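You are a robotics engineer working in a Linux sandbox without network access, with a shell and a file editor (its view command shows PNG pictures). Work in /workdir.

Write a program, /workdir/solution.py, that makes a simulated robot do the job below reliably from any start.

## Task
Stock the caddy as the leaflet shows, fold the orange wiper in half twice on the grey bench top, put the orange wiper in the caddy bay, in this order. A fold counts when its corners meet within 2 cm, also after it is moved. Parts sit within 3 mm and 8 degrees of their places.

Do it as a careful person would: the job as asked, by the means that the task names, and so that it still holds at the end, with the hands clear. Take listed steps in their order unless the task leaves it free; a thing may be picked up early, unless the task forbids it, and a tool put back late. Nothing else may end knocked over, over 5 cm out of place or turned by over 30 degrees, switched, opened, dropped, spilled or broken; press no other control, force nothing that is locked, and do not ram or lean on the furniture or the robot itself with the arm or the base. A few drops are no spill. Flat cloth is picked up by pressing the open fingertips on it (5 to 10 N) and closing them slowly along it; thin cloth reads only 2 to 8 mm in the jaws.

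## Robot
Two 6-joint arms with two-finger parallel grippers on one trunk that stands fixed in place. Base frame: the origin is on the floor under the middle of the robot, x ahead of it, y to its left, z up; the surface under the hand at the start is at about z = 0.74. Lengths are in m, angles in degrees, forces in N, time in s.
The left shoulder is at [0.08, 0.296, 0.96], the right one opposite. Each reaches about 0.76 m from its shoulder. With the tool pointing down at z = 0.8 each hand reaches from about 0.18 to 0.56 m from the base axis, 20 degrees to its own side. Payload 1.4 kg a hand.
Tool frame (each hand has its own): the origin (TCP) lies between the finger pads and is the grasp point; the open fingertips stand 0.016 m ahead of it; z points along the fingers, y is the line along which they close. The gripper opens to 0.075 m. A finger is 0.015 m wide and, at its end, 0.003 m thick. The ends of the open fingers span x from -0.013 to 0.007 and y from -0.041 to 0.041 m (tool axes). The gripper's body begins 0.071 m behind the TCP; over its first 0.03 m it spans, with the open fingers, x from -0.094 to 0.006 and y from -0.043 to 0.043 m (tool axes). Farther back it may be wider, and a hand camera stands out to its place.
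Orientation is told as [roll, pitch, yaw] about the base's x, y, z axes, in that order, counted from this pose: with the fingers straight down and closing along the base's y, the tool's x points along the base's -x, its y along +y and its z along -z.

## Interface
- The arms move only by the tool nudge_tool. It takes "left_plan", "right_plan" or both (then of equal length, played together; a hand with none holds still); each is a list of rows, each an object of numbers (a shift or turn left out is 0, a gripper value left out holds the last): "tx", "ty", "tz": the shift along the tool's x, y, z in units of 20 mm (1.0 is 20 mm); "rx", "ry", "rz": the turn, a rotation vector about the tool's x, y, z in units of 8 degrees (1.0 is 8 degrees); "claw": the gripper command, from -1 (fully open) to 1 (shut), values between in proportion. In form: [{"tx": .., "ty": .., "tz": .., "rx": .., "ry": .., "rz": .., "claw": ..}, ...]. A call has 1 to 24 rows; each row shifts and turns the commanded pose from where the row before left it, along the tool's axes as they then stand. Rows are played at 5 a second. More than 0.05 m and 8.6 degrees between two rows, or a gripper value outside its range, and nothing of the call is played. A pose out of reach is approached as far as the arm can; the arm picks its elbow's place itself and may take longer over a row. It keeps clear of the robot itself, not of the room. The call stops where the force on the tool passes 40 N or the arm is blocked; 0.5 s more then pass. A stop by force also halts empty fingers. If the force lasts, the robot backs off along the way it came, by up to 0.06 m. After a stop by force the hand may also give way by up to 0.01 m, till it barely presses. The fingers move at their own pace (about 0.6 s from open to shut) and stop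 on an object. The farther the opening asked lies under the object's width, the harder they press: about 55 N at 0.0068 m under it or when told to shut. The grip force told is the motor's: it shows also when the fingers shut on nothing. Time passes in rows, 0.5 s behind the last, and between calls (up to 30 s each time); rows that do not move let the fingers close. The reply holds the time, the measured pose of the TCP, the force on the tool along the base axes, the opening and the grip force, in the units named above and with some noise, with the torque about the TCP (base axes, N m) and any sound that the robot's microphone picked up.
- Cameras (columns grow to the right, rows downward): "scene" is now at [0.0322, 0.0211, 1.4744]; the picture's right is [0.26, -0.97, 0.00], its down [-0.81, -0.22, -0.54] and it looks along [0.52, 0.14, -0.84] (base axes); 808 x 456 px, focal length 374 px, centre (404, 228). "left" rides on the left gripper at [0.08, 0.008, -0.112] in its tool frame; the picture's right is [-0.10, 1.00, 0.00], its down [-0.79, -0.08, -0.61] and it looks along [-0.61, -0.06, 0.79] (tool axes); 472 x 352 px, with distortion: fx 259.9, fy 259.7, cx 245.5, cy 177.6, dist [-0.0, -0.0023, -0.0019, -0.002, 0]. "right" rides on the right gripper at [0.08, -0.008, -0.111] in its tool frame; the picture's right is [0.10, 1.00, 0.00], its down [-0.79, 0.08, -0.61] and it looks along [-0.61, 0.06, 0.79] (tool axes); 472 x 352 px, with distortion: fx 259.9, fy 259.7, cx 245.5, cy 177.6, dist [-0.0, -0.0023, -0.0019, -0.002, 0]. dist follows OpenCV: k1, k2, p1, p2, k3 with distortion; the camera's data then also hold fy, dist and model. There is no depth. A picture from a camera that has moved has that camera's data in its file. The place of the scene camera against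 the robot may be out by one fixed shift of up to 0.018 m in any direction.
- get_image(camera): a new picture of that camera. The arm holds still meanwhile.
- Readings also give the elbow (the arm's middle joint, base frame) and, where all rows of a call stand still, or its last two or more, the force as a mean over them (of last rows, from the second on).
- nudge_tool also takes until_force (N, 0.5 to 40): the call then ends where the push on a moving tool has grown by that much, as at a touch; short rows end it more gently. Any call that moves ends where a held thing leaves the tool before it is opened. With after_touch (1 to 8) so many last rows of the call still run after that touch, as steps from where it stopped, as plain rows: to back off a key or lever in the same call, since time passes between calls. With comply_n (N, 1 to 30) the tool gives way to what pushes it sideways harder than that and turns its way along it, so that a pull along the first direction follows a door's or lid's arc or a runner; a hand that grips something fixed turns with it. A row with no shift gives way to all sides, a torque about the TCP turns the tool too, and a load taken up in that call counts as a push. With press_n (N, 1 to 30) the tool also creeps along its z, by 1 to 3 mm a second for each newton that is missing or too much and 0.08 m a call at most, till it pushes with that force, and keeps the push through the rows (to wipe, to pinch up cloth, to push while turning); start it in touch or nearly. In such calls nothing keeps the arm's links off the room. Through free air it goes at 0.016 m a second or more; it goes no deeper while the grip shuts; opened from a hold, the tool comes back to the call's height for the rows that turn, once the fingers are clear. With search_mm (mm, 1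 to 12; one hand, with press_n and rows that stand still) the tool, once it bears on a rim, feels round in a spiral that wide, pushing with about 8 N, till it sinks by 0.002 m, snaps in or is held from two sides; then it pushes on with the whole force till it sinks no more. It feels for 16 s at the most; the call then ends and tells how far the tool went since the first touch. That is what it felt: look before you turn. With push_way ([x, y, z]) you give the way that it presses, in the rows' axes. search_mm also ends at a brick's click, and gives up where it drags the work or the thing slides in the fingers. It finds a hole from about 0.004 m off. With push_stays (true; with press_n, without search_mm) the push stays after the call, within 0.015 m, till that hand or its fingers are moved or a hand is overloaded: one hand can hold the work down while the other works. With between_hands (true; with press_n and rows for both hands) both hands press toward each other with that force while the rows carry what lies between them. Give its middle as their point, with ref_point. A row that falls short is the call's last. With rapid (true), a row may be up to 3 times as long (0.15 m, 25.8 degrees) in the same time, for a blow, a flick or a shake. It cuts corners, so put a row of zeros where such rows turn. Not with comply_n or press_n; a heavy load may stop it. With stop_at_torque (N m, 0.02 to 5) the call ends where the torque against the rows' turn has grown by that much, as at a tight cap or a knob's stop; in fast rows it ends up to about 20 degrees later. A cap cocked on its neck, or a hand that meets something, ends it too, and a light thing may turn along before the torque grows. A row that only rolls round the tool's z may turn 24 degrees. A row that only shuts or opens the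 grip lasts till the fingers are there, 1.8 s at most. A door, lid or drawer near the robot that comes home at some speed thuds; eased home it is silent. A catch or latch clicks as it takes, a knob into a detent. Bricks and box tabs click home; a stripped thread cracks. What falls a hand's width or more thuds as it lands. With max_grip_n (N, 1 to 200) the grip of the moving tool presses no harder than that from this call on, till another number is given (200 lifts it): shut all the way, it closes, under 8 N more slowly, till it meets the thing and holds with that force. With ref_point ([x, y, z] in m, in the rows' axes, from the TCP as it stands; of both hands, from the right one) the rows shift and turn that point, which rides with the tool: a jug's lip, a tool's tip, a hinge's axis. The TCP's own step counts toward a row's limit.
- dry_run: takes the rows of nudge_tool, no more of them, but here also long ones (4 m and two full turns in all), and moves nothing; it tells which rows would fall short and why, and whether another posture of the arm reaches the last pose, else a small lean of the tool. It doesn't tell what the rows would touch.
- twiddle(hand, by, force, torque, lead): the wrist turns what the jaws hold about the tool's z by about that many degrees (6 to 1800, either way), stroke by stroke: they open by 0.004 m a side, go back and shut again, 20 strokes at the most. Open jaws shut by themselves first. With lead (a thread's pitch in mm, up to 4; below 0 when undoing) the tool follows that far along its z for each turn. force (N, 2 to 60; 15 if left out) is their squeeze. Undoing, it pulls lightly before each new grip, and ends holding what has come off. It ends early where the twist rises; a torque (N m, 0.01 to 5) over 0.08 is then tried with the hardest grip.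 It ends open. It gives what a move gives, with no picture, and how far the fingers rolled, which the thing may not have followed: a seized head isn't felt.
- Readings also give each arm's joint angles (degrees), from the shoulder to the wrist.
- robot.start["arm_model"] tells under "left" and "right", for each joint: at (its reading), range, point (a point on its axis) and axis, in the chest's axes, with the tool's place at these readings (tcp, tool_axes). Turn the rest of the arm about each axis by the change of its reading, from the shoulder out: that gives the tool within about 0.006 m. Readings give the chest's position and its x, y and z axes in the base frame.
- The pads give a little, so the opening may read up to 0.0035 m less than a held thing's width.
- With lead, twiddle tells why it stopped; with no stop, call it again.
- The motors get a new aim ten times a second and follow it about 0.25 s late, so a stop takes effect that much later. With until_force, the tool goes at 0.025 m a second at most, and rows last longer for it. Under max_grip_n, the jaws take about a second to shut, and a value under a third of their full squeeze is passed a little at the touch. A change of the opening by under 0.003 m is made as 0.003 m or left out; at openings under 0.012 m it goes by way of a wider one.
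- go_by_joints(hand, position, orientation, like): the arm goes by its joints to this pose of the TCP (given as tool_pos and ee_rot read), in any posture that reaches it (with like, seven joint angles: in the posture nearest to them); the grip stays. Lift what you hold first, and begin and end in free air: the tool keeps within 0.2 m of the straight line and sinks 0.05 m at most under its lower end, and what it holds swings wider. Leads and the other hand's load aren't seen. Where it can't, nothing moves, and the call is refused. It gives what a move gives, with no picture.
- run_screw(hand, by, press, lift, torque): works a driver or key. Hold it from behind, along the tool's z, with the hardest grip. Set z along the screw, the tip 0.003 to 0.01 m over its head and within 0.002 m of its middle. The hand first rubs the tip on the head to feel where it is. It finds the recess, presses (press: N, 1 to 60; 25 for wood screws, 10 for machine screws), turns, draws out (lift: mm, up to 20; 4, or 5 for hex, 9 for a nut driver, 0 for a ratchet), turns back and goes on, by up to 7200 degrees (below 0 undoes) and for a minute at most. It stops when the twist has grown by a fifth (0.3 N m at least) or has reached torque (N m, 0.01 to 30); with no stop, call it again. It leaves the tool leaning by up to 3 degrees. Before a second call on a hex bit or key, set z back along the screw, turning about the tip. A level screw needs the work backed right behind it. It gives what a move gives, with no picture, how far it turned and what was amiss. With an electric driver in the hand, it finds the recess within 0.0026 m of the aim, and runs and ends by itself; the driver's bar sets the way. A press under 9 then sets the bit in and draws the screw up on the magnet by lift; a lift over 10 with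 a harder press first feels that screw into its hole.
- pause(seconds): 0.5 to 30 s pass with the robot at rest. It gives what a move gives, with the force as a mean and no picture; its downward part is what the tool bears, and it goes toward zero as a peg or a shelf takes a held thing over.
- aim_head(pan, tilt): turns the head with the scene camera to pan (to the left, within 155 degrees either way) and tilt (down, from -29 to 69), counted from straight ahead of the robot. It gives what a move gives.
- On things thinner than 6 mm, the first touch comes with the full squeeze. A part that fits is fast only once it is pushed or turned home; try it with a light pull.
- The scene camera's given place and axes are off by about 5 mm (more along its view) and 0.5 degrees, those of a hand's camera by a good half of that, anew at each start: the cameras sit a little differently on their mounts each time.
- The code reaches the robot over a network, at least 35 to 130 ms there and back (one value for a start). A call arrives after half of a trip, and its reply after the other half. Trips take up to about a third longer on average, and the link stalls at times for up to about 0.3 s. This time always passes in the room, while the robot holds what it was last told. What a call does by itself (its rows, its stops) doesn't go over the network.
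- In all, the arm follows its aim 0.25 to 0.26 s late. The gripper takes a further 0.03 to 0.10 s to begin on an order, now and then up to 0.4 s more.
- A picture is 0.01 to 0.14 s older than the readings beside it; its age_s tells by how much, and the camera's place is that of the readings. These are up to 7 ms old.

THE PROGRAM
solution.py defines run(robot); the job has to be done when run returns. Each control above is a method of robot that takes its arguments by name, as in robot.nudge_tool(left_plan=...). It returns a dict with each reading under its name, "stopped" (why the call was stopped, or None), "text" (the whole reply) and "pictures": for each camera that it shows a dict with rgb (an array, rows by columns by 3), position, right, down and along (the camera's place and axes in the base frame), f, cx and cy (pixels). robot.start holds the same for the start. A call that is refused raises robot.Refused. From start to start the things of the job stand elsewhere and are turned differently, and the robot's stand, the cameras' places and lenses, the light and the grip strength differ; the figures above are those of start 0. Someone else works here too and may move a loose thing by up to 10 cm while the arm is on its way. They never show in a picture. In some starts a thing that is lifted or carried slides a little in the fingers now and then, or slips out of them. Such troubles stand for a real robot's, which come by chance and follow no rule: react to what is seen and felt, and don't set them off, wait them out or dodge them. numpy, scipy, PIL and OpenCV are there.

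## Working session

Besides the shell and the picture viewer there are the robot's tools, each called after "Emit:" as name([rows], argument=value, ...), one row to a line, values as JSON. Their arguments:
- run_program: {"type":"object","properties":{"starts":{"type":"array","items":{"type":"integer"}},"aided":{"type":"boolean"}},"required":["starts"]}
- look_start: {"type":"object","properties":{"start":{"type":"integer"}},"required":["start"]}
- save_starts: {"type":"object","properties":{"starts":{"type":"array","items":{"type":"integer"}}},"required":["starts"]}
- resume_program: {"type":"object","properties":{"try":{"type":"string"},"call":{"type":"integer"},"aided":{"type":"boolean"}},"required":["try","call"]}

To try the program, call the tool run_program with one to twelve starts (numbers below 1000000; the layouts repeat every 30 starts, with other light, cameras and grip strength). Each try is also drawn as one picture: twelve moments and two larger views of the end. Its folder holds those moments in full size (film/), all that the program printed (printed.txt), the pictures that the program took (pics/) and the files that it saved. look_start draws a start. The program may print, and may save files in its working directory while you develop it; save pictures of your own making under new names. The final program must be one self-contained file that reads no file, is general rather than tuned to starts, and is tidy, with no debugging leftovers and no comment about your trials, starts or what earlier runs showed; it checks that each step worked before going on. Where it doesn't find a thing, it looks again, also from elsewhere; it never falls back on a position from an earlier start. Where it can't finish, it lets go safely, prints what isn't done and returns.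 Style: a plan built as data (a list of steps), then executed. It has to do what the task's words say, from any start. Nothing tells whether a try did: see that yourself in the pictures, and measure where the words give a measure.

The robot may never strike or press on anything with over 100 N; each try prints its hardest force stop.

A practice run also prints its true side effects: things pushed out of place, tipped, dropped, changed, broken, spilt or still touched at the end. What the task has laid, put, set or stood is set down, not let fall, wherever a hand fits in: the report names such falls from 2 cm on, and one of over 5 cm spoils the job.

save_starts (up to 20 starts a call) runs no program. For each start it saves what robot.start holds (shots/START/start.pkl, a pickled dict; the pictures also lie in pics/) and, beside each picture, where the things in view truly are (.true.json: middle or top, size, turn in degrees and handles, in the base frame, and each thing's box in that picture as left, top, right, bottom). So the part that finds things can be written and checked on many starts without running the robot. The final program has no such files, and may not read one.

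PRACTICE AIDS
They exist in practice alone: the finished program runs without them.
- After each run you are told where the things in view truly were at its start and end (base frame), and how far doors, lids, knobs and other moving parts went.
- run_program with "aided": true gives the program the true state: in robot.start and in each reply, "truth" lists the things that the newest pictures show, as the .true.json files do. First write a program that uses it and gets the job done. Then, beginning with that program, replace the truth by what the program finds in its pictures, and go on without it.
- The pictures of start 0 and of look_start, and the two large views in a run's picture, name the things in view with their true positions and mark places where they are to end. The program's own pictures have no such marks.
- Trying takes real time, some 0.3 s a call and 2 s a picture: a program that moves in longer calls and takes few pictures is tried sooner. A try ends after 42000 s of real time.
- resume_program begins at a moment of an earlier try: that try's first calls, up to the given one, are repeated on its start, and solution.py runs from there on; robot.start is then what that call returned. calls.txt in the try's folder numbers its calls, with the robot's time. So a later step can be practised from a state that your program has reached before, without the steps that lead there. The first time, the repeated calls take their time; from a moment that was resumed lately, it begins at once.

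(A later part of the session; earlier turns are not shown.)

View /workdir/view/v.png

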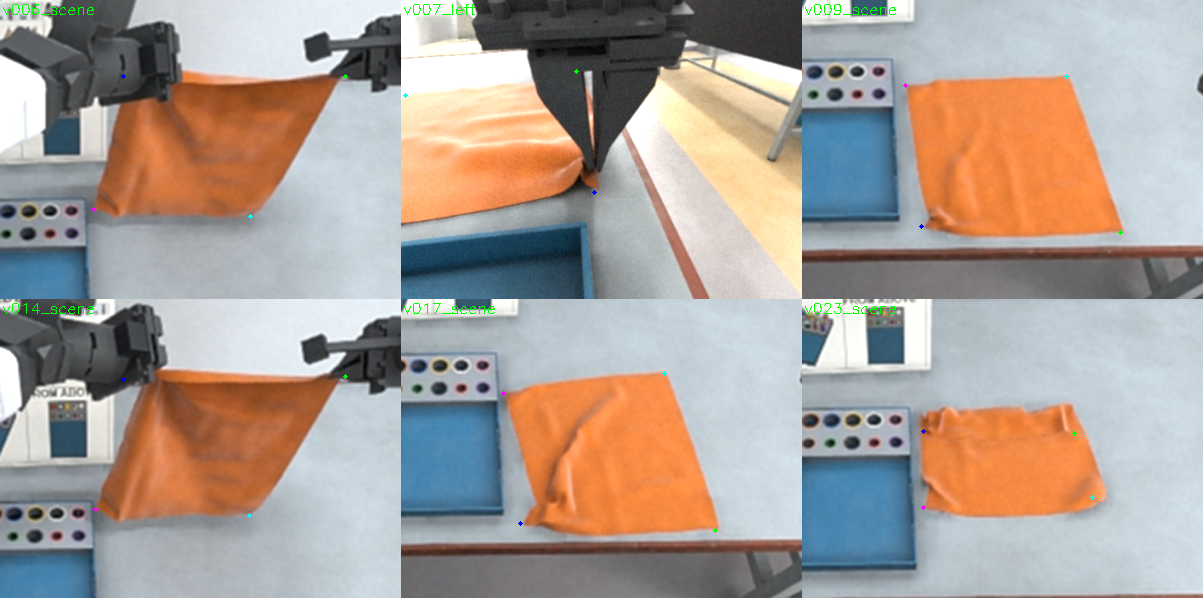

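```bash
cd /workdir/dev; ./L.sh 5 'wiper hanging' | grep -v RESULT; python3 - <<'E'
from lib import *
import glob
for f in ['108_start10/v006_scene','108_start10/v008_scene','110_start10/v006_scene','112_start10/v006_scene','112_start10/v014_scene']:
    v=load_view('../runs/'+f+'.pkl')
    for m,r in v.arms_in_view:
        print(f, m[0], 'z',unit(m[0]-m[np.flatnonzero(r==0.032)[-1]]))
E
```

```text
== 108_start10
c16 wiper hanging [[0.515, -0.102, 1.005], [0.517, -0.367, 1.03], [0.527, -0.356, 0.771], [0.494, -0.128, 0.78]] 0.11 1.053 
c20 wiper hanging [[0.534, -0.105, 1.009], [0.538, -0.371, 1.032], [0.54, -0.36, 0.772], [0.535, -0.116, 0.782]] 0.12 1.057 
c24 wiper hanging [[0.551, -0.103, 1.003], [0.557, -0.37, 1.03], [0.567, -0.359, 0.768], [0.553, -0.119, 0.775]] 0.12 1.051 
c62 wiper hanging [[0.473, 0.153, 0.94], [0.478, 0.157, 0.941], [0.487, 0.15, 0.937], [0.472, 0.137, 0.958]] 0.11 0.958 
== 109_start10
c12 TROUBLE fold1 the fingers did not catch the wiper
== 110_start10
c16 wiper hanging [[0.521, -0.096, 1.008], [0.517, -0.368, 1.03], [0.524, -0.338, 0.741], [0.514, -0.075, 0.771]] 0.12 1.046 
== 111_start10
c35 TROUBLE 0.016 the fingers did not catch the wiper
== 112_start10
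c16 wiper hanging [[0.624, -0.085, 1.031], [0.616, -0.373, 1.036], [0.619, -0.338, 0.745], [0.605, -0.057, 0.783]] 0.12 1.047 
c37 wiper hanging [[0.615, -0.075, 1.036], [0.609, -0.358, 1.044], [0.621, -0.322, 0.752], [0.599, -0.047, 0.797]] 0.12 1.058 
c59 wiper hanging [[0.276, -0.088, 1.013], [0.279, -0.314, 1.019], [0.331, -0.353, 0.826], [0.294, -0.078, 0.811]] 0.2 1.062 
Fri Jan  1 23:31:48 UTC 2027
108_start10/v006_scene [ 0.5181 -0.1278  1.031 ] z [ 0.1535 -0.8347 -0.5288]
108_start10/v006_scene [ 0.5151 -0.3376  1.0279] z [ 0.3091  0.2561 -0.9159]
108_start10/v008_scene [ 0.5411 -0.1312  1.0374] z [ 0.0644 -0.8464 -0.5286]
108_start10/v008_scene [ 0.5361 -0.3408  1.0304] z [ 0.3102  0.2626 -0.9137]
110_start10/v006_scene [ 0.5148 -0.102   1.0242] z [ 0.1458 -0.8366 -0.5281]
110_start10/v006_scene [ 0.5147 -0.3481  1.0281] z [ 0.3136  0.2733 -0.9094]
112_start10/v006_scene [ 0.6156 -0.0976  1.0386] z [ 0.7243 -0.3826 -0.5736]
112_start10/v006_scene [ 0.6148 -0.354   1.0338] z [ 0.5999  0.2575 -0.7575]
112_start10/v014_scene [ 0.6133 -0.093   1.0405] z [ 0.5774 -0.5445 -0.6084]
112_start10/v014_scene [ 0.6137 -0.3406  1.0358] z [ 0.5968  0.2664 -0.7569]
```

```bash
cd /workdir/dev; python3 - <<'E'
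p='src/40_room.py'; s=open(p).read()
s=s.replace("def plan_track(room, hand, wishes, others, opening, free_end, berth):","def plan_track(room, hand, wishes, others, opening, free_end, berth, stiffness):")
s=s.replace("    The first wish is where the hand is; others lists the other arm's balls at each wish.\n","    The first wish is where the hand is; others lists the other arm's balls at each wish.\n    stiffness tells how much a turn about each of the base's axes counts.\n")
s=s.replace("sizes = (TWEAKS**2).sum(1) / 35**2","sizes = TWEAKS**2 @ stiffness / 35**2")
s=s.replace("def plan_tracks(rig, room, wishes, free_end, jaws, berth):","def plan_tracks(rig, room, wishes, jaws, *how):")
s=s.replace("plan_track(room, hand, tracks[hand], beside, widest, free_end, berth)","plan_track(room, hand, tracks[hand], beside, widest, *how)")
s=s.replace("def follow(rig, room, wishes, free_end=True, **options):","def follow(rig, room, wishes, free_end=True, stiffness=(1, 1, 1), **options):")
s=s.replace('plan_tracks(rig, room, wishes, free_end, options.get("jaws", {}), berth)','plan_tracks(rig, room, wishes, options.get("jaws", {}), free_end, berth, stiffness)')
open(p,'w').write(s)
p='src/62_handling.py'; s=open(p).read()
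s=s.replace("def carry_wiper(rig, room, tops, axes):","def carry_wiper(rig, room, tops, axes, **options):").replace("across, step=0.03, rest=3)","across, step=0.03, rest=3, **options)")
open(p,'w').write(s)
p='src/64_spreading.py'; s=open(p).read()
s=s.replace("def draw_along(rig, room, ends, axes, way, length, drag=0.0):","def draw_along(rig, room, ends, axes, way, length, drag=0.0, **options):")
s=s.replace("tracks.items()}, axes)\n    rig.look","tracks.items()}, axes, **options)\n    rig.look").replace("track[1:] for hand, track in tracks.items()}, axes)","track[1:] for hand, track in tracks.items()}, axes, **options)")
open(p,'w').write(s)
p='src/66_folding.py'; s=open(p).read()
a=s.index('def squaring'); b=s.index('def lies_flat')
s=s[:a]+'''def squaring(room, hem, to_go=0.2):
    """The motion that takes the near hem to a distance beyond its working place."""
    return taking(hem.corners["left"], -94 - heading_of(hem.along), working_corner(room) + [0, 0.015, 0] + to_go * level(-4))


'''+s[b:]
a=s.index('def draw_back'); b=s.index('def far_hem_now')
s=s[:a]+'''def draw_back(rig, room, near, holds):
    """Hang the cloth from its near hem and lay it out toward the robot; the hands turn only about the hem."""
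    holds, reaches = take_near_hem(rig, room, near, holds)
    motion = squaring(room, near, GATHER_DEPTH[1])
    holds = {hand: hold.moved(motion) for hand, hold in holds.items()}
    ends = {hand: carry(motion, near.middle + reach * near.along) + 0.008 * UP for hand, reach in reaches.items()}
    way = -holds["left"].pinch.way
    draw_along(rig, room, ends, {hand: hold.axes for hand, hold in holds.items()}, way, 0.275, 0.01, stiffness=(6, 0.5, 3))
    poses = {hand: at_tip(at_height(ends[hand], BENCH_Z), hold.axes) for hand, hold in holds.items()}
    weights, openings = dict.fromkeys(SIDE, 3.0), line(0.003, 0.04, 8)
    touch_down(rig, poses, weights)
    rig.press({hand: [shifted(rig.arms[hand].pose, each / 2 * way) for each in openings] for hand in SIDE},
              {hand: [2 * way - weights[hand] * UP] * len(openings) for hand in SIDE}, dict.fromkeys(SIDE, openings))
    lift_off(rig, weights, 0.04)


'''+s[b:]
s=s.replace("most_lean=0","most_lean=5")
s=s.replace("    flip(rig, room, FIRST_FLIP, aims, axes, far,","    flip(rig, room, FIRST_FLIP, aims, {**axes, \"left\": tool_axes(holds[\"left\"].heading, 25)}, far,")
s=s.replace("    return holds if cost < 40 else None","    dbg('chosen', cost, holds and [(round(h.heading), h.lean) for h in holds.values()])  #dbg\n    return holds if cost < 40 else None")
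open(p,'w').write(s)
E
./B.sh c50t.py '0,3' 10 empty.py
```

```text
(no output)
```

Emit:
resume_program(try="105_start10", call=64, aided=true)

```text
start 10: the program ran to its end; ended at 470 s after 180 calls; force stops 0; side effects: none; picture: runs/113_start10/film.png
truly, at the start (base frame, m): oil bottle middle [0.657, 0.218, 0.784], turned -141.0 degrees; spirit bottle middle [0.432, 0.379, 0.778], turned 60.0 degrees; grease pot middle [0.621, 0.282, 0.764], turned 175.0 degrees; polish bottle middle [0.462, 0.266, 0.774], turned -141.0 degrees; brass brush middle [0.516, 0.292, 0.781], turned -58.0 degrees; go gauge middle [0.35, 0.187, 0.773], turned -100.0 degrees; loupe middle [0.541, 0.198, 0.761], turned 136.0 degrees; no-go gauge middle [0.447, 0.313, 0.773], turned -69.0 degrees; bristle brush middle [0.448, 0.192, 0.781], turned -62.0 degrees; orange wiper middle [0.545, -0.233, 0.762], its own corners [[0.55, -0.249, 0.741], [0.5, -0.331, 0.749], [0.569, -0.22, 0.741], [0.552, -0.126, 0.741]], 21% lying open; grey bench top top [0.648, -0.16, 0.74], turned -90.0 degrees; caddy bay top [0.448, 0.055, 0.744], turned -90.0 degrees; care caddy middle [0.498, 0.055, 0.752], turned -90.0 degrees
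truly, at the end (base frame, m): oil bottle middle [0.657, 0.218, 0.784], turned -141.0 degrees; spirit bottle middle [0.432, 0.379, 0.778], turned 60.0 degrees; grease pot middle [0.621, 0.282, 0.764], turned 175.0 degrees; polish bottle middle [0.462, 0.266, 0.774], turned -141.0 degrees; swab tube middle [0.716, 0.376, 0.78], turned 49.0 degrees; brass brush middle [0.516, 0.292, 0.781], turned -58.0 degrees; go gauge middle [0.35, 0.187, 0.773], turned -100.0 degrees; loupe middle [0.541, 0.198, 0.761], turned 136.0 degrees; no-go gauge middle [0.447, 0.313, 0.773], turned -69.0 degrees; bristle brush middle [0.448, 0.192, 0.781], turned -62.0 degrees; orange wiper middle [0.601, -0.198, 0.752], its own corners [[0.607, -0.28, 0.76], [0.554, -0.323, 0.743], [0.522, -0.078, 0.741], [0.625, -0.072, 0.755]], 37% lying open; grey bench top top [0.648, -0.16, 0.74], turned -90.0 degrees; caddy bay top [0.448, 0.055, 0.744], turned -90.0 degrees
```

```bash
cd /workdir/dev; ./L.sh 1 '# back|wiper (closed|back|down|hang|# )|hem [01]|strip|aims|closed \[0|misfit|chosen'; python3 - <<'E'
import glob,os
fs=sorted(glob.glob('../runs/113*/v*.pkl')); print([f.split('/')[-1][1:-4] for f in fs])
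E
```

```text
== 113_start10
c2 wiper # start [[0.432, -0.067, 0.742], [0.406, -0.36, 0.749], [0.611, -0.344, 0.743], [0.595, -0.078, 0.743]] 0.72 0.767 
c2 hem 180 [0.004 0.002 0.003 0.009] 0.74
c2 chosen 200 None
c2 chosen 8.1 [(-4, 30, ([ 0.441 , -0.1033])), (-4, 0, ([ 0.4242, -0.3364]))]
c5 chosen 8.1 [(-4, 30, ([ 0.4418, -0.1012])), (-4, 0, ([ 0.4232, -0.3314]))]
c14 wiper closed [[0.431, -0.099, 0.741], [0.41, -0.333, 0.741], [0.609, -0.343, 0.743], [0.589, -0.077, 0.743]] 0.65 0.767 
c15 closed [0.002, 0.002]
c17 wiper hanging [[0.267, -0.093, 1.018], [0.268, -0.323, 1.016], [0.3, -0.376, 0.834], [0.294, -0.107, 0.785]] 0.21 1.056 
c23 wiper # spread [[0.605, -0.07, 0.741], [0.598, -0.332, 0.743], [0.489, -0.368, 0.741], [0.405, -0.105, 0.748]] 0.74 0.763 
c23 hem 180 [0.005 0.002 0.001 0.03 ] 0.78
c23 RESULT spread False
c23 hem 180 [0.005 0.002 0.001 0.03 ] 0.78
c24 chosen 0.5 [(-33, 0, ([ 0.417 , -0.1148]))]
c26 chosen 0.6 [(-34, 0, ([ 0.4141, -0.1112]))]
c34 wiper closed [[0.595, -0.069, 0.741], [0.598, -0.332, 0.742], [0.486, -0.371, 0.741], [0.433, -0.122, 0.762]] 0.7 0.763 
c35 closed [0.0097]
c38 chosen 3.1 [(-4, 0, ([ 0.4251, -0.1376]))]
c40 chosen 3.1 [(-4, 0, ([ 0.4243, -0.1325]))]
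c48 wiper closed [[0.596, -0.068, 0.741], [0.597, -0.332, 0.742], [0.486, -0.371, 0.741], [0.41, -0.13, 0.741]] 0.71 0.763 
c49 closed [0.0022]
c52 wiper hanging [[0.361, -0.122, 0.944], [0.491, -0.177, 0.9], [0.447, -0.141, 0.901], [0.437, -0.15, 1.118]] 0.17 1.158 
c57 chosen 0.7 [(64, 0, ([ 0.5377, -0.2969]))]
c59 chosen 0.8 [(68, 5, ([ 0.5568, -0.2688]))]
c66 wiper closed [[0.381, -0.364, 0.742], [0.528, -0.336, 0.741], [0.465, -0.364, 0.76], [0.43, -0.526, 0.741]] 0.31 0.797 
c67 closed [0.0]
c70 chosen 2.6 [(57, 10, ([ 0.5485, -0.3012]))]
c72 chosen 2.7 [(57, 15, ([ 0.559, -0.268]))]
c80 wiper closed [[0.383, -0.351, 0.743], [0.554, -0.334, 0.741], [0.468, -0.362, 0.758], [0.431, -0.526, 0.741]] 0.32 0.793 
c81 closed [0.0]
c81 TROUBLE spread the fingers did not catch the wiper
c84 wiper # spread [[0.383, -0.349, 0.742], [0.554, -0.34, 0.741], [0.467, -0.362, 0.758], [0.431, -0.526, 0.741]] 0.33 0.792 
c84 hem 180 [0.073 0.004 0.006 0.039] 0.35
c84 RESULT spread False
c84 hem 180 [0.073 0.004 0.006 0.039] 0.35
c85 chosen 0.0 [(-2, 0, ([ 0.3973, -0.3517]))]
c87 chosen 0.0 [(3, 0, ([ 0.3937, -0.3497]))]
c94 wiper closed [[0.418, -0.348, 0.762], [0.554, -0.34, 0.741], [0.479, -0.357, 0.756], [0.432, -0.524, 0.741]] 0.29 0.79 
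c95 closed [0.0035]
c98 chosen 2.3 [(5, 0, ([ 0.4446, -0.3606]))]
c100 chosen 2.3 [(5, 0, ([ 0.4378, -0.3545]))]
c107 wiper closed [[0.418, -0.374, 0.777], [0.554, -0.34, 0.741], [0.478, -0.37, 0.757], [0.43, -0.519, 0.741]] 0.29 0.784 
c108 closed [0.0043]
c111 wiper hanging [[0.418, -0.175, 1.144], [0.481, -0.075, 1.016], [0.455, -0.12, 1.162], [0.486, -0.178, 1.017]] 0.14 1.177 
c116 chosen 2.5 [(79, 0, ([ 0.4776, -0.368 ]))]
c118 chosen 2.5 [(80, 0, ([ 0.4724, -0.3554]))]
c124 wiper closed [[0.418, -0.529, 0.773], [0.479, -0.364, 0.741], [0.46, -0.481, 0.768], [0.483, -0.522, 0.741]] 0.24 0.806 
c125 closed [0.0018]
c128 wiper hanging [[0.466, -0.149, 0.921], [0.453, -0.156, 1.138], [0.446, -0.181, 0.872], [0.393, -0.169, 0.77]] 0.15 1.153 
c131 chosen 1.4 [(-53, 30, ([ 0.36 , -0.2022]))]
c133 chosen 1.4 [(-40, 30, ([ 0.3556, -0.2052]))]
c141 wiper closed [[0.458, -0.422, 0.746], [0.441, -0.528, 0.745], [0.43, -0.327, 0.742], [0.379, -0.218, 0.747]] 0.38 0.783 
c142 closed [0.0035]
c145 chosen 6.9 [(-40, 40, ([ 0.3747, -0.2404]))]
c147 chosen 6.9 [(-40, 40, ([ 0.3747, -0.2404]))]
c153 wiper closed [[0.458, -0.422, 0.745], [0.442, -0.529, 0.744], [0.43, -0.327, 0.742], [0.38, -0.211, 0.75]] 0.38 0.781 
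c154 closed [0.0022]
c156 wiper hanging [[0.366, -0.255, 0.796], [0.353, -0.391, 0.958], [0.371, -0.183, 0.805], [0.367, -0.08, 0.947]] 0.22 0.984 
c161 chosen 4.1 [(-8, 0, ([ 0.4542, -0.2495]))]
c163 chosen 4.1 [(-8, 0, ([ 0.4502, -0.246 ]))]
c171 wiper closed [[0.45, -0.228, 0.743], [0.537, -0.395, 0.741], [0.462, -0.177, 0.741], [0.576, -0.072, 0.751]] 0.38 0.781 
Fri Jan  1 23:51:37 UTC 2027
['000_scene', '001_scene', '002_left', '003_right', '004_left', '005_right', '006_scene', '007_scene', '008_scene', '009_right', '010_right', '011_scene', '012_right', '013_right', '014_scene', '015_scene', '016_scene', '017_right', '018_right', '019_scene', '020_right', '021_right', '022_scene', '023_scene', '024_right', '025_right', '026_scene', '027_right', '028_right', '029_scene', '030_scene', '031_scene', '032_right', '033_right', '034_scene', '035_scene', '036_scene', '037_left', '038_left', '039_scene', '040_left', '041_left', '042_scene', '043_scene', '044_scene', '045_right', '046_right', '047_scene', '048_scene']
```

```bash
cd /workdir/dev; cat rooms.py; cat > t_h.py <<'E'
from rooms import *
import lib
v=load_view('../runs/113_start10/v001_scene.pkl'); o=Outline(v); room=room_of(10,True); near=near_hem(o)
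for go in (0.1,0.15,0.18,0.2):
    m=squaring(room,near,go)
    for h in SIDE:
        print(go,h,[(round(x.heading),x.lean,round(x.cost,1)) for p in edge_gathers(near,h,1) for x,_ in holds_for(room,h,p,[m])])
    print(hem_holds(room,near,[m]) is not None)
E
python3 t_h.py
```

```text
from lib import *
import lib,json,glob
def truth(n):
    t={}
    for f in glob.glob(f'../shots/{n}/pics/000_*.true.json'): t.update({x['name']:x for x in json.load(open(f))['things']})
    return t
CX={25:(.348,.055),22:(.398,.055),**dict.fromkeys((1,19,26),(.398,.105)),**dict.fromkeys((2,9,14,15,16,28),(.448,.055)),**dict.fromkeys((4,11,12,13,21),(.448,.105)),0:(.448,.155),20:(.448,.155),5:(.448,.205),7:(.448,.205),**dict.fromkeys((10,17,23,24,27),(.498,.055)),**dict.fromkeys((3,8,18),(.498,.105)),6:(.498,.155),29:(.498,.155)}
def room_of(n,stocked=True):
    t=truth(n); lib._D.truth={k:v for k,v in t.items() if k=='leaflet' or not stocked}
    if 'leaflet' not in t: lib._D.truth['leaflet']=dict(centre=[CX[n][0]+0.295,CX[n][1]-0.1],yaw=-90)
    return dev_room(pose_of([*CX[n],0]))
hem 180 [0.004 0.002 0.003 0.009] 0.74
0.1 left [(-94, 20, np.float64(0.9)), (-94, 25, np.float64(1.2)), (-94, 30, np.float64(1.7)), (-94, 35, np.float64(2.2)), (-94, 40, np.float64(2.8)), (-94, 45, np.float64(5.5)), (-94, 50, np.float64(12.1))]
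0.1 right [(86, -20, np.float64(3.8)), (86, -15, np.float64(3.6)), (86, -10, np.float64(3.4)), (86, -5, np.float64(3.3)), (86, 0, np.float64(3.3)), (86, 5, np.float64(3.4)), (86, 10, np.float64(3.5)), (86, 15, np.float64(3.8)), (86, 20, np.float64(4.1)), (86, 25, np.float64(4.5)), (86, 30, np.float64(5.0)), (86, 35, np.float64(5.5)), (-94, -20, np.float64(2.9)), (-94, -15, np.float64(2.7)), (-94, -10, np.float64(2.5)), (-94, -5, np.float64(2.4)), (-94, 0, np.float64(2.4)), (-94, 5, np.float64(2.4)), (-94, 10, np.float64(2.6)), (-94, 15, np.float64(2.8)), (-94, 20, np.float64(3.1)), (-94, 25, np.float64(3.5)), (-94, 30, np.float64(4.0)), (-94, 35, np.float64(4.5)), (-94, 40, np.float64(5.1)), (-94, 45, np.float64(5.8))]
chosen 3.2622540122213683 [(-94, 20), (-94, 0)]
True
0.15 left [(-94, 30, np.float64(1.7)), (-94, 35, np.float64(2.3)), (-94, 40, np.float64(2.9)), (-94, 45, np.float64(5.6)), (-94, 50, np.float64(12.1))]
0.15 right [(86, -20, np.float64(3.8)), (86, -15, np.float64(3.5)), (86, -10, np.float64(3.3)), (86, -5, np.float64(3.2)), (86, 0, np.float64(3.2)), (86, 5, np.float64(3.3)), (86, 10, np.float64(3.4)), (86, 15, np.float64(3.7)), (86, 20, np.float64(4.0)), (86, 25, np.float64(4.4)), (86, 30, np.float64(4.8)), (86, 35, np.float64(5.4)), (-94, -20, np.float64(2.9)), (-94, -15, np.float64(2.7)), (-94, -10, np.float64(2.5)), (-94, -5, np.float64(2.4)), (-94, 0, np.float64(2.4)), (-94, 5, np.float64(2.4)), (-94, 10, np.float64(2.6)), (-94, 15, np.float64(2.8)), (-94, 20, np.float64(3.1)), (-94, 25, np.float64(3.5)), (-94, 30, np.float64(4.0)), (-94, 35, np.float64(4.5)), (-94, 40, np.float64(5.1)), (-94, 45, np.float64(5.8))]
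chosen 4.111064134740042 [(-94, 30), (-94, 0)]
True
0.18 left [(-94, 40, np.float64(15.8))]
0.18 right [(86, -20, np.float64(3.7)), (86, -15, np.float64(3.5)), (86, -10, np.float64(3.3)), (86, -5, np.float64(3.2)), (86, 0, np.float64(3.2)), (86, 5, np.float64(3.3)), (86, 10, np.float64(3.4)), (86, 15, np.float64(3.6)), (86, 20, np.float64(3.9)), (86, 25, np.float64(4.3)), (86, 30, np.float64(4.8)), (86, 35, np.float64(5.3)), (-94, -20, np.float64(2.9)), (-94, -15, np.float64(2.7)), (-94, -10, np.float64(2.5)), (-94, -5, np.float64(2.4)), (-94, 0, np.float64(2.4)), (-94, 5, np.float64(2.4)), (-94, 10, np.float64(2.6)), (-94, 15, np.float64(2.8)), (-94, 20, np.float64(3.1)), (-94, 25, np.float64(3.5)), (-94, 30, np.float64(4.0)), (-94, 35, np.float64(4.5)), (-94, 40, np.float64(5.1)), (-94, 45, np.float64(5.8))]
chosen 18.132413423138185 [(-94, 40), (-94, 0)]
True
0.2 left []
0.2 right [(86, -20, np.float64(3.7)), (86, -15, np.float64(3.5)), (86, -10, np.float64(3.3)), (86, -5, np.float64(3.2)), (86, 0, np.float64(3.2)), (86, 5, np.float64(3.2)), (86, 10, np.float64(3.4)), (86, 15, np.float64(3.6)), (86, 20, np.float64(3.9)), (86, 25, np.float64(4.3)), (86, 30, np.float64(4.8)), (86, 35, np.float64(5.3)), (-94, -20, np.float64(2.9)), (-94, -15, np.float64(2.7)), (-94, -10, np.float64(2.5)), (-94, -5, np.float64(2.4)), (-94, 0, np.float64(2.4)), (-94, 5, np.float64(2.4)), (-94, 10, np.float64(2.6)), (-94, 15, np.float64(2.8)), (-94, 20, np.float64(3.1)), (-94, 25, np.float64(3.5)), (-94, 30, np.float64(4.0)), (-94, 35, np.float64(4.5)), (-94, 40, np.float64(5.1)), (-94, 45, np.float64(5.8))]
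chosen 200 None
False
```

```bash
cd /workdir/dev; sed -i 's/def squaring(room, hem, to_go=0.2):/def squaring(room, hem, to_go=0.15):/' src/66_folding.py; cat >> c50t.py <<'E'
def unfold(*a): raise SystemExit
E
./B.sh c50t.py '0,3' 10 empty.py; head -30 mock.py
```

```text
from lib import *
import lib
class MockRig(Rig):
    def __init__(s):
        s.arms={h:Arm(h) for h in SIDE}; s.log=[]
        for h,a in s.arms.items(): a.force=np.zeros(3); a.opening=0.003; s.put(h,park_pose(h))
    def put(s,h,g): a=s.arms[h]; a.angles=a.aim=joints_at(h,g); a.read=pose_at(h,a.aim)
    def play(s,ways,*a,**k):
        for goals in zip(*ways.values()):
            for h,g in zip(ways,goals): s.put(h,g)
            s.log.append({h:a.read for h,a in s.arms.items()})
    def look(s,c): pass
def desc(p):
    z=p[:3,2]; return f"tip{np.round(tip_of(p),2)} hd{heading_of(-p[:3,0]):.0f} tilt{np.degrees(np.arccos(-z[2])):.0f}>{heading_of(z):.0f}"
def report(rig,room,every=3):
    worst=[9,9,9]
    for i,l in enumerate(rig.log):
        b={h:balls_at(h,p,0.01) for h,p in l.items()}; sp=[solve_arm(h,p[:3,3],p[:3,:3])[1] for h,p in l.items()]; cl=[room.clearance(b[h]) for h in l]; g=balls_apart(*b.values()); worst=np.minimum(worst,[min(sp),min(cl),g])
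        if (every and (i%every==0 or i==len(rig.log)-1)) or (i%2==0 and (min(sp)<0.005 or min(cl)<0.004 or g<0.014)): print(i,'|'.join(desc(p)+f" sp{s:.3f} cl{c:.3f}" for p,s,c in zip(l.values(),sp,cl)),f"gap{g:.3f}")
    print('rows',len(rig.log),'worst spare,clear,gap',worst); rig.log=[]
lib.W=lambda *a:None
class FakeOutline:
    def __init__(s,x0,x1,y0,y1):
        P=np.array([[x0,y0,WIPER_Z],[x1,y0,WIPER_Z],[x1,y1,WIPER_Z],[x0,y1,WIPER_Z]]); s.points=P; s.middle=P.mean(0)
        s.corners=[Corner(P[i],unit(np.array([P[(i+1)%4]-P[i],P[i-1]-P[i]])),np.array([.3,.3]),0) for i in range(4)]
    farthest=Outline.farthest; corner_near=Outline.corner_near
class Echo:
    def __init__(s,v): pass
    def corner_near(s,p): return Corner(p,None,None,0)
def quiet(keep=('chosen',)):
```

Emit:
resume_program(try="105_start10", call=64, aided=true)

```text
start 10: the program ran to its end; ended at 247 s after 67 calls; force stops 0; side effects: none; picture: runs/114_start10/film.png
truly, at the start (base frame, m): oil bottle middle [0.657, 0.218, 0.784], turned -141.0 degrees; spirit bottle middle [0.432, 0.379, 0.778], turned 60.0 degrees; grease pot middle [0.621, 0.282, 0.764], turned 175.0 degrees; polish bottle middle [0.462, 0.266, 0.774], turned -141.0 degrees; brass brush middle [0.516, 0.292, 0.781], turned -58.0 degrees; go gauge middle [0.35, 0.187, 0.773], turned -100.0 degrees; loupe middle [0.541, 0.198, 0.761], turned 136.0 degrees; no-go gauge middle [0.447, 0.313, 0.773], turned -69.0 degrees; bristle brush middle [0.448, 0.192, 0.781], turned -62.0 degrees; orange wiper middle [0.545, -0.233, 0.762], its own corners [[0.55, -0.249, 0.741], [0.5, -0.331, 0.749], [0.569, -0.22, 0.741], [0.552, -0.126, 0.741]], 21% lying open; grey bench top top [0.648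, -0.16, 0.74], turned -90.0 degrees; caddy bay top [0.448, 0.055, 0.744], turned -90.0 degrees; care caddy middle [0.498, 0.055, 0.752], turned -90.0 degrees
truly, at the end (base frame, m): oil bottle middle [0.657, 0.218, 0.784], turned -141.0 degrees; spirit bottle middle [0.432, 0.379, 0.778], turned 60.0 degrees; grease pot middle [0.621, 0.282, 0.764], turned 175.0 degrees; polish bottle middle [0.462, 0.266, 0.774], turned -141.0 degrees; swab tube middle [0.716, 0.376, 0.78], turned 49.0 degrees; brass brush middle [0.516, 0.292, 0.781], turned -58.0 degrees; go gauge middle [0.35, 0.187, 0.773], turned -100.0 degrees; loupe middle [0.541, 0.198, 0.761], turned 136.0 degrees; no-go gauge middle [0.447, 0.313, 0.773], turned -69.0 degrees; bristle brush middle [0.448, 0.192, 0.781], turned -62.0 degrees; orange wiper middle [0.464, -0.22, 0.742], its own corners [[0.618, -0.081, 0.741], [0.6, -0.377, 0.741], [0.304, -0.344, 0.741], [0.326, -0.071, 0.748]], 98% lying open; grey bench top top [0.648, -0.16, 0.74], turned -90.0 degrees; caddy bay top [0.448, 0.055, 0.744], turned -90.0 degrees
```

```bash
cd /workdir/dev; ./L.sh 1 '# back|wiper (closed|back|down|hang|# )|hem [01]|strip|aims|closed \[0|misfit|chosen'; python3 - <<'E'
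import glob,os
fs=sorted(glob.glob('../runs/114*/v*.pkl')); print(' '.join(f.split('/')[-1][2:6] for f in fs))
E
```

```text
== 114_start10
c2 wiper # start [[0.432, -0.067, 0.742], [0.406, -0.36, 0.749], [0.611, -0.344, 0.743], [0.595, -0.078, 0.743]] 0.72 0.767 
c2 hem 180 [0.004 0.002 0.003 0.009] 0.74
c2 chosen 4.108060997956082 [(-94, 30), (-94, 0)]
c13 wiper closed [[0.459, -0.074, 0.751], [0.441, -0.36, 0.752], [0.612, -0.344, 0.743], [0.586, -0.075, 0.744]] 0.64 0.767 
c14 closed [0.002, 0.0015]
c16 wiper hanging [[0.628, -0.093, 1.04], [0.608, -0.381, 1.043], [0.616, -0.36, 0.753], [0.648, -0.078, 0.773]] 0.12 1.044 
c24 wiper # spread [[0.323, -0.072, 0.747], [0.304, -0.354, 0.743], [0.601, -0.369, 0.741], [0.608, -0.075, 0.741]] 0.97 0.751 
c24 hem 180 [0.016 0.002 0.002 0.009] 0.99
c24 hem 0 [0.002 0.002 0.002 0.012] 0.99
c24 RESULT spread False
c24 hem 180 [0.016 0.002 0.002 0.009] 0.99
c24 chosen 7.1 [(-5, 10, ([ 0.3371, -0.113 ])), (-5, 5, ([ 0.3194, -0.3281]))]
c27 chosen 7.0 [(-5, 10, ([ 0.3343, -0.1061])), (-5, -5, ([ 0.3222, -0.3234]))]
c36 wiper closed [[0.319, -0.098, 0.745], [0.309, -0.328, 0.741], [0.598, -0.37, 0.741], [0.604, -0.075, 0.741]] 0.9 0.758 
c37 closed [0.0022, 0.002]
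c39 wiper hanging [[0.268, -0.093, 1.007], [0.271, -0.311, 1.013], [0.298, -0.343, 0.827], [0.31, -0.084, 0.802]] 0.21 1.061 
c45 wiper # spread [[0.605, -0.075, 0.749], [0.604, -0.318, 0.743], [0.457, -0.367, 0.741], [0.429, -0.074, 0.748]] 0.69 0.772 
c45 hem 180 [0.002 0.002 0.003 0.012] 0.72
c45 RESULT spread False
c45 hem 180 [0.002 0.002 0.003 0.012] 0.72
c45 chosen 4.052243691442231 [(-85, 30), (-85, 0)]
c56 wiper closed [[0.605, -0.075, 0.749], [0.604, -0.319, 0.744], [0.495, -0.364, 0.741], [0.453, -0.079, 0.76]] 0.61 0.772 
c57 closed [0.0018, 0.0008]
c59 wiper hanging [[0.639, -0.071, 0.765], [0.622, -0.353, 0.746], [0.611, -0.373, 1.026], [0.618, -0.092, 1.046]] 0.11 1.047 
c67 wiper # spread [[0.618, -0.081, 0.741], [0.6, -0.377, 0.741], [0.304, -0.344, 0.741], [0.326, -0.071, 0.748]] 0.98 0.755 
c67 hem 180 [0.014 0.002 0.002 0.007] 1.0
c67 hem 0 [0.002 0.003 0.004 0.004] 1.0
c67 chosen 2.419818175036688 [(-93, 0), (-93, -5)]
c67 RESULT spread True
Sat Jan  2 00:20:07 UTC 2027
00_s 01_s 02_l 03_r 04_l 05_r 06_s 07_s 08_l 09_r 10_l 11_r 12_s 13_s 14_l 15_r 16_l 17_r 18_s 19_s
```

```bash
cd /workdir/dev; sed -i 's/taking(hem.corners\["left"\], -94 - heading_of(hem.along), working_corner(room) + \[0, 0.015, 0\] + to_go \* level(-4))/taking(hem.corners["left"], -92 - heading_of(hem.along), working_corner(room) + [0.006, 0.015, 0] + to_go * level(-2))/; s/smooth_hem(outline, 180, 0.04, 0.016)/smooth_hem(outline, 180, 0.04, 0.02)/' src/66_folding.py; grep -n "taking(\|180, 0.04" src/66_folding.py; ./B.sh c50t.py '1,3' 10 empty.py
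```

```text
53:    return smooth_hem(outline, 180, 0.04, 0.02)
76:    return taking(hem.corners["left"], -92 - heading_of(hem.along), working_corner(room) + [0.006, 0.015, 0] + to_go * level(-2))
```

Emit:
resume_program(try="114_start10", call=131, aided=true)

```text
start 10: the program ran to its end; ended at 340 s after 56 calls; force stops 0; side effects: none; picture: runs/115_start10/film.png
truly, at the start (base frame, m): oil bottle middle [0.657, 0.218, 0.784], turned -141.0 degrees; spirit bottle middle [0.432, 0.379, 0.778], turned 60.0 degrees; grease pot middle [0.621, 0.282, 0.764], turned 175.0 degrees; polish bottle middle [0.462, 0.266, 0.774], turned -141.0 degrees; brass brush middle [0.516, 0.292, 0.781], turned -58.0 degrees; go gauge middle [0.35, 0.187, 0.773], turned -100.0 degrees; loupe middle [0.541, 0.198, 0.761], turned 136.0 degrees; no-go gauge middle [0.447, 0.313, 0.773], turned -69.0 degrees; bristle brush middle [0.448, 0.192, 0.781], turned -62.0 degrees; orange wiper middle [0.545, -0.233, 0.762], its own corners [[0.55, -0.249, 0.741], [0.5, -0.331, 0.749], [0.569, -0.22, 0.741], [0.552, -0.126, 0.741]], 21% lying open; grey bench top top [0.648, -0.16, 0.74], turned -90.0 degrees; caddy bay top [0.448, 0.055, 0.744], turned -90.0 degrees; care caddy middle [0.498, 0.055, 0.752], turned -90.0 degrees
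truly, at the end (base frame, m): oil bottle middle [0.657, 0.218, 0.784], turned -141.0 degrees; spirit bottle middle [0.432, 0.379, 0.778], turned 60.0 degrees; grease pot middle [0.621, 0.282, 0.764], turned 175.0 degrees; polish bottle middle [0.462, 0.266, 0.774], turned -141.0 degrees; swab tube middle [0.716, 0.376, 0.78], turned 49.0 degrees; brass brush middle [0.516, 0.292, 0.781], turned -58.0 degrees; go gauge middle [0.35, 0.187, 0.773], turned -100.0 degrees; loupe middle [0.541, 0.198, 0.761], turned 136.0 degrees; no-go gauge middle [0.447, 0.313, 0.773], turned -69.0 degrees; bristle brush middle [0.448, 0.192, 0.781], turned -62.0 degrees; orange wiper middle [0.447, 0.068, 0.754], its own corners [[0.512, -0.004, 0.766], [0.505, -0.011, 0.746], [0.45, 0.005, 0.77], [0.459, 0.048, 0.763]], 21% lying open; grey bench top top [0.648, -0.16, 0.74], turned -90.0 degrees; caddy bay top [0.448, 0.055, 0.744], turned -90.0 degrees
```

```bash
cd /workdir/dev; tail -2 ../runs/114_start10/calls.txt | cut -c1-100; ./L.sh 1 '# back|wiper (closed|back|down|hang|# )|hem [01]|strip|aims|closed \[0|misfit|chosen|edge off|fold1 err'; python3 - <<'E'
import glob,os
fs=sorted(glob.glob('../runs/115*/v*.pkl')); print(' '.join(f.split('/')[-1][2:6] for f in fs))
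E
```

```text
130 246.5 s nudge_tool
131 246.6 s get_image
== 115_start10
c2 wiper # start [[0.618, -0.081, 0.741], [0.6, -0.377, 0.741], [0.304, -0.344, 0.741], [0.326, -0.071, 0.748]] 0.98 0.755 
c2 # start fold1 err [0.2965 0.274 ] all 0.4108
c2 hem 180 [0.014 0.001 0.002 0.007] 1.0
c2 hem 0 [0.002 0.003 0.004 0.004] 1.0
c2 chosen 2.4237878774171406 [(-93, 0), (-93, -5)]
c2 hem 180 [0.014 0.001 0.002 0.007] 1.0
c2 chosen 2.4237878774171406 [(-93, 0), (-93, -5)]
c4 edge off -0.007043242905008663 23
c4 edge off -0.0058846545822329585 50
c5 edge off -0.006550816777281913 51
c5 edge off -0.0009698454794451076 23
c13 wiper closed [[0.618, -0.081, 0.741], [0.599, -0.377, 0.741], [0.342, -0.355, 0.751], [0.355, -0.084, 0.743]] 0.92 0.758 
c14 closed [0.0018, 0.0018]
c16 hem 0 [0.002 0.003 0.004 0.004] 1.0
c16 TROUBLE fold1 the far hem is not seen
c20 wiper # fold1 [[0.523, -0.083, 0.741], [0.504, -0.376, 0.742], [0.44, -0.356, 0.748], [0.459, -0.073, 0.744]] 0.5 0.756 
c20 # fold1 fold1 err [0.0648 0.0673] all 0.3063
c20 strip errors (along, out) [([0.523, -0.083], [-6.0, 65.0, -3.0]), ([0.504, -0.376], [-16.0, 65.0, -6.0])]
c20 misfit [0.125 0.2943 0.1521 0.3081] 0.0089 -0.0084 0.0168
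c20 RESULT fold1 True
c20 chosen 0.1 [(-7, 5, ([ 0.4787, -0.0892]))]
c22 edge off -0.0007703839917447148 63
c22 edge off -0.003381204346729856 23
c28 wiper closed [[0.512, -0.109, 0.759], [0.504, -0.376, 0.742], [0.44, -0.356, 0.748], [0.458, -0.079, 0.744]] 0.48 0.761 
c29 closed [0.0015]
c31 edge off 0.0026337186627512256 50
c33 aims {'right': ([ 0.4622, -0.3534, 0.754 ])} {'right': ([ 0.4614, -0.3542, 0.7524])}
c34 wiper down [[0.496, -0.358, 0.769], [0.504, -0.376, 0.742], [0.445, -0.361, 0.745], [0.457, -0.323, 0.757]] 0.23 0.778 
c34 down fold1 err [0.0334 0.0416] all 0.0724
c38 wiper # fold2 [[0.499, -0.373, 0.753], [0.504, -0.376, 0.742], [0.445, -0.361, 0.747], [0.456, -0.321, 0.757]] 0.24 0.778 
c38 # fold2 fold1 err [0.0124 0.0427] all 0.0745
c38 misfit [0.1319 0.1388 0.1415 0.1354] 0.0026 -0.0038 0.0065
c38 RESULT fold2 True
c38 chosen 0.0 [(-2, 0, ([ 0.4623, -0.3633]))]
c40 edge off 0.0033784210252934314 50
c40 edge off -0.005313341091099952 26
c46 wiper closed [[0.504, -0.355, 0.77], [0.5, -0.355, 0.741], [0.447, -0.345, 0.761], [0.458, -0.315, 0.764]] 0.22 0.778 
c47 closed [0.004]
c50 wiper hanging [[0.473, 0.133, 0.96], [0.48, 0.144, 0.932], [0.421, 0.134, 0.932], [0.425, 0.171, 0.912]] 0.11 0.96 
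c50 hanging fold1 err [0.0309 0.0422] all 0.0778
c56 wiper # stow [[0.512, -0.004, 0.766], [0.505, -0.011, 0.746], [0.45, 0.005, 0.77], [0.459, 0.048, 0.763]] 0.21 0.78 
c56 # stow fold1 err [0.0223 0.0445] all 0.0767
c56 misfit [0.1102 0.1341 0.1498 0.1318] 0.0057 -0.0115 0.0196
c56 RESULT stow False
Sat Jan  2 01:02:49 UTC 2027
00_s 01_s 02_l 03_r 04_l 05_r 06_s 07_s 08_r 09_r 10_r 11_r 12_s 13_r 14_r 15_s 16_r 17_s
```

```bash
cd /workdir/dev; python3 full.py 3 0.85 115:4,5,6; python3 - <<'E'
from lib import *
v=load_view('../runs/115_start10/v006_scene.pkl'); o=Outline(v)
print([(np.round(c.point[:2],3),np.round(c.ways[:,:2],2).tolist(),c.lengths,round(c.blunt,3)) for c in o.corners])
print(np.round(v.truth['orange wiper']['own_corners'],3))
P=o.points[::25]; print([(round(p[0],3),round(p[1],3),int(s)) for p,s in zip(P.tolist(),o.sure[::25])])
E
```

```text
[]
[[ 0.523 -0.083  0.741]
 [ 0.503 -0.375  0.741]
 [ 0.252 -0.351  0.842]
 [ 0.27  -0.077  0.829]]
[(0.262, -0.239, 1), (0.265, -0.263, 1), (0.268, -0.287, 1), (0.275, -0.312, 1), (0.282, -0.335, 1), (0.287, -0.36, 1), (0.291, -0.383, 0), (0.314, -0.386, 0), (0.335, -0.373, 0), (0.36, -0.372, 0), (0.384, -0.373, 0), (0.409, -0.374, 1), (0.434, -0.376, 0), (0.459, -0.373, 0), (0.441, -0.364, 0), (0.422, -0.349, 0), (0.411, -0.327, 0), (0.4, -0.304, 0), (0.388, -0.283, 0), (0.376, -0.261, 0), (0.355, -0.252, 0), (0.332, -0.244, 0), (0.308, -0.239, 0), (0.285, -0.23, 0), (0.29, -0.214, 0), (0.294, -0.19, 0), (0.291, -0.165, 0), (0.281, -0.172, 0), (0.271, -0.195, 0), (0.266, -0.219, 0)]
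```

View /workdir/view/v.png

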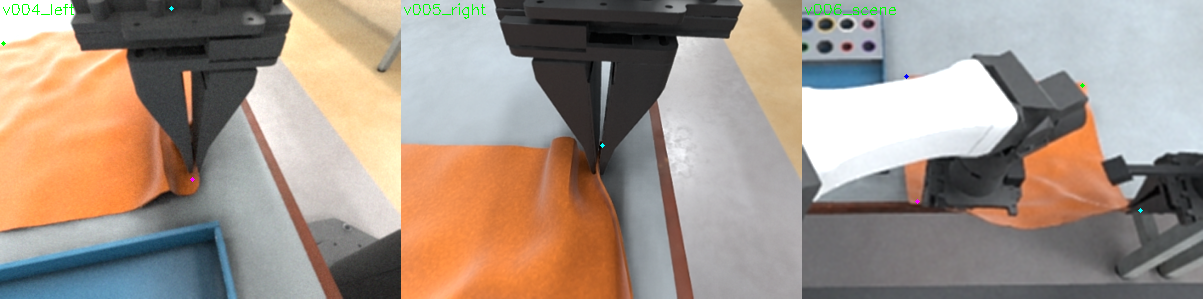

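```bash
cd /workdir/dev; python3 - <<'E'
p='src/66_folding.py'; s=open(p).read()
a=s.index('def far_hem_now'); b=s.index('def flip')
s=s[:a]+s[b:]
a=s.index('    middle = np.array([0.255, near.middle[1]'); b=s.index('    aims = {hand: far.middle')
s=s[:a]+'''    far = smooth_hem(outline, 0, 0.07, 0.014)
    back = near.middle + (near.middle[0] - 0.255) * far.inward + 0.09 * UP
    lead_wiper(rig, room, {hand: line(tip + 0.03 * UP, back + reaches[hand] * near.along, 4) for hand, tip in tips(rig).items()}, axes)
    drag = max((np.mean(list(tips(rig).values()), 0) - far.middle) @ far.inward - 0.256, 0)
    far = Hem({corner: point + drag * far.inward for corner, point in far.corners.items()})
    rig.look('scene'); dbg('# back', far.corners, tips(rig)); W('back')  #dbg
'''+s[b:]
s=s.replace("CORNER_GAP, GATHER_DEPTH = {1: 0.014,","CORNER_GAP, GATHER_DEPTH = {1: 0.006,").replace("(-1, 0.014 * (plies == 1))","(-1, 0.021 * (plies == 1))")
open(p,'w').write(s)
for p in ('c50t.py','c49.py'):
    s=open(p).read()
    s=s.replace("        try:\n            do(","        top=index\n        try:\n            do(").replace("let_go(rig,room)\n","let_go(rig,room); top=max(index-1,0)\n").replace("range(index,-1,-1)","range(top,-1,-1)")
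    open(p,'w').write(s)
E
./B.sh c50t.py '1,3' 10 empty.py
```

```text
(no output)
```

Emit:
resume_program(try="114_start10", call=131, aided=true)

```text
start 10: the program ran to its end; ended at 348 s after 64 calls; force stops 0; side effects: none; picture: runs/116_start10/film.png
truly, at the start (base frame, m): oil bottle middle [0.657, 0.218, 0.784], turned -141.0 degrees; spirit bottle middle [0.432, 0.379, 0.778], turned 60.0 degrees; grease pot middle [0.621, 0.282, 0.764], turned 175.0 degrees; polish bottle middle [0.462, 0.266, 0.774], turned -141.0 degrees; brass brush middle [0.516, 0.292, 0.781], turned -58.0 degrees; go gauge middle [0.35, 0.187, 0.773], turned -100.0 degrees; loupe middle [0.541, 0.198, 0.761], turned 136.0 degrees; no-go gauge middle [0.447, 0.313, 0.773], turned -69.0 degrees; bristle brush middle [0.448, 0.192, 0.781], turned -62.0 degrees; orange wiper middle [0.545, -0.233, 0.762], its own corners [[0.55, -0.249, 0.741], [0.5, -0.331, 0.749], [0.569, -0.22, 0.741], [0.552, -0.126, 0.741]], 21% lying open; grey bench top top [0.648, -0.16, 0.74], turned -90.0 degrees; caddy bay top [0.448, 0.055, 0.744], turned -90.0 degrees; care caddy middle [0.498, 0.055, 0.752], turned -90.0 degrees
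truly, at the end (base frame, m): oil bottle middle [0.657, 0.218, 0.784], turned -141.0 degrees; spirit bottle middle [0.432, 0.379, 0.778], turned 60.0 degrees; grease pot middle [0.621, 0.282, 0.764], turned 175.0 degrees; polish bottle middle [0.462, 0.266, 0.774], turned -141.0 degrees; swab tube middle [0.716, 0.376, 0.78], turned 49.0 degrees; brass brush middle [0.516, 0.292, 0.781], turned -58.0 degrees; go gauge middle [0.35, 0.187, 0.773], turned -100.0 degrees; loupe middle [0.541, 0.198, 0.761], turned 136.0 degrees; no-go gauge middle [0.447, 0.313, 0.773], turned -69.0 degrees; bristle brush middle [0.448, 0.192, 0.781], turned -62.0 degrees; orange wiper middle [0.453, 0.064, 0.755], its own corners [[0.487, -0.009, 0.771], [0.51, -0.009, 0.745], [0.509, -0.015, 0.748], [0.51, -0.018, 0.751]], 23% lying open; grey bench top top [0.648, -0.16, 0.74], turned -90.0 degrees; caddy bay top [0.448, 0.055, 0.744], turned -90.0 degrees
```

```bash
cd /workdir/dev; ./L.sh 1 '# back|wiper (closed|back|down|hang|# )|strip|aims|closed \[0|misfit|edge off|# .*fold1 err'; python3 - <<'E'
import glob,os
fs=sorted(glob.glob('../runs/116*/v*.pkl')); print(' '.join(f.split('/')[-1][2:6] for f in fs))
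E
python3 full.py 4 0.85 116:4,7,8,9,10,11,13,15,16,18,20,-1
```

```text
== 116_start10
c2 wiper # start [[0.618, -0.081, 0.741], [0.6, -0.377, 0.741], [0.304, -0.344, 0.741], [0.326, -0.071, 0.748]] 0.98 0.755 
c2 # start fold1 err [0.2965 0.274 ] all 0.4108
c4 edge off -0.006702078173344563 16
c4 edge off -0.006149331532646322 50
c5 edge off -0.006541747546348637 51
c5 edge off -0.0009454767304650644 31
c13 wiper closed [[0.618, -0.081, 0.741], [0.599, -0.377, 0.741], [0.347, -0.357, 0.741], [0.355, -0.084, 0.761]] 0.92 0.761 
c14 closed [0.0018, 0.0015]
c16 # back {'left': ([ 0.5076, -0.3732, 0.742 ]), 'right': ([ 0.5208, -0.0795, 0.742 ])} {'left': ([ 0.2669, -0.0676, 0.8298]), 'right': ([ 0.2516, -0.3274, 0.8312])}
c16 wiper back [[0.509, -0.063, 0.741], [0.504, -0.355, 0.741], [0.251, -0.349, 0.83], [0.27, -0.074, 0.848]] 0.88 0.848 
c18 edge off 0.011107582305294923 50
c19 edge off 0.003465565976693147 65
c21 aims {'left': ([ 0.4965, -0.0838, 0.75 ]), 'right': ([ 0.4925, -0.3422, 0.75 ])} {'left': ([ 0.4976, -0.0859, 0.7535]), 'right': ([ 0.491 , -0.3415, 0.747 ])}
c23 wiper down [[0.51, -0.063, 0.741], [0.504, -0.355, 0.742], [0.489, -0.364, 0.745], [0.499, -0.078, 0.772]] 0.48 0.778 
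c27 wiper # fold1 [[0.509, -0.063, 0.741], [0.505, -0.356, 0.741], [0.501, -0.366, 0.742], [0.53, -0.076, 0.741]] 0.51 0.755 
c27 # fold1 fold1 err [0.0247 0.0108] all 0.3031
c27 strip errors (along, out) [([0.509, -0.063], [12.0, -22.0, 0.0]), ([0.505, -0.356], [10.0, 3.0, -1.0])]
c27 misfit [0.1401 0.2951 0.1484 0.3019] 0.0029 -0.0078 0.0006
c27 RESULT fold1 True
c29 edge off -0.003860869962040799 57
c29 edge off -0.002980740871657233 23
c36 wiper closed [[0.499, -0.092, 0.75], [0.505, -0.356, 0.741], [0.501, -0.366, 0.742], [0.523, -0.089, 0.757]] 0.49 0.757 
c37 closed [0.0022]
c39 edge off 0.003535221290119568 50
c40 aims {'right': ([ 0.4647, -0.3418, 0.754 ])} {'right': ([ 0.4648, -0.3407, 0.7548])}
c41 wiper down [[0.479, -0.341, 0.763], [0.505, -0.356, 0.741], [0.501, -0.367, 0.744], [0.502, -0.347, 0.77]] 0.27 0.778 
c45 wiper # fold2 [[0.481, -0.354, 0.753], [0.505, -0.356, 0.741], [0.502, -0.367, 0.743], [0.502, -0.37, 0.749]] 0.27 0.775 
c45 # fold2 fold1 err [0.0267 0.0116] all 0.0269
c45 misfit [0.1461 0.1573 0.1457 0.1481] 0.003 -0.0068 0.0029
c45 RESULT fold2 True
c47 edge off 0.007455536229608871 51
c47 edge off -0.001887888396174354 25
c54 wiper closed [[0.487, -0.332, 0.772], [0.508, -0.327, 0.744], [0.505, -0.33, 0.75], [0.506, -0.332, 0.753]] 0.24 0.78 
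c55 closed [0.006]
c58 wiper hanging [[0.459, 0.134, 0.955], [0.485, 0.153, 0.935], [0.483, 0.148, 0.942], [0.482, 0.145, 0.944]] 0.11 0.956 
c64 wiper # stow [[0.487, -0.009, 0.771], [0.51, -0.009, 0.745], [0.509, -0.015, 0.748], [0.51, -0.018, 0.751]] 0.23 0.784 
c64 # stow fold1 err [0.0318 0.0068] all 0.0347
c64 misfit [0.107 0.1505 0.159 0.142 ] 0.0059 -0.0084 0.0344
c64 RESULT stow False
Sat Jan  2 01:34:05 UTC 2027
00_s 01_s 02_l 03_r 04_l 05_r 06_s 07_l 08_r 09_l 10_r 11_s 12_r 13_r 14_r 15_r 16_s 17_r 18_r 19_s 20_r 21_s
```

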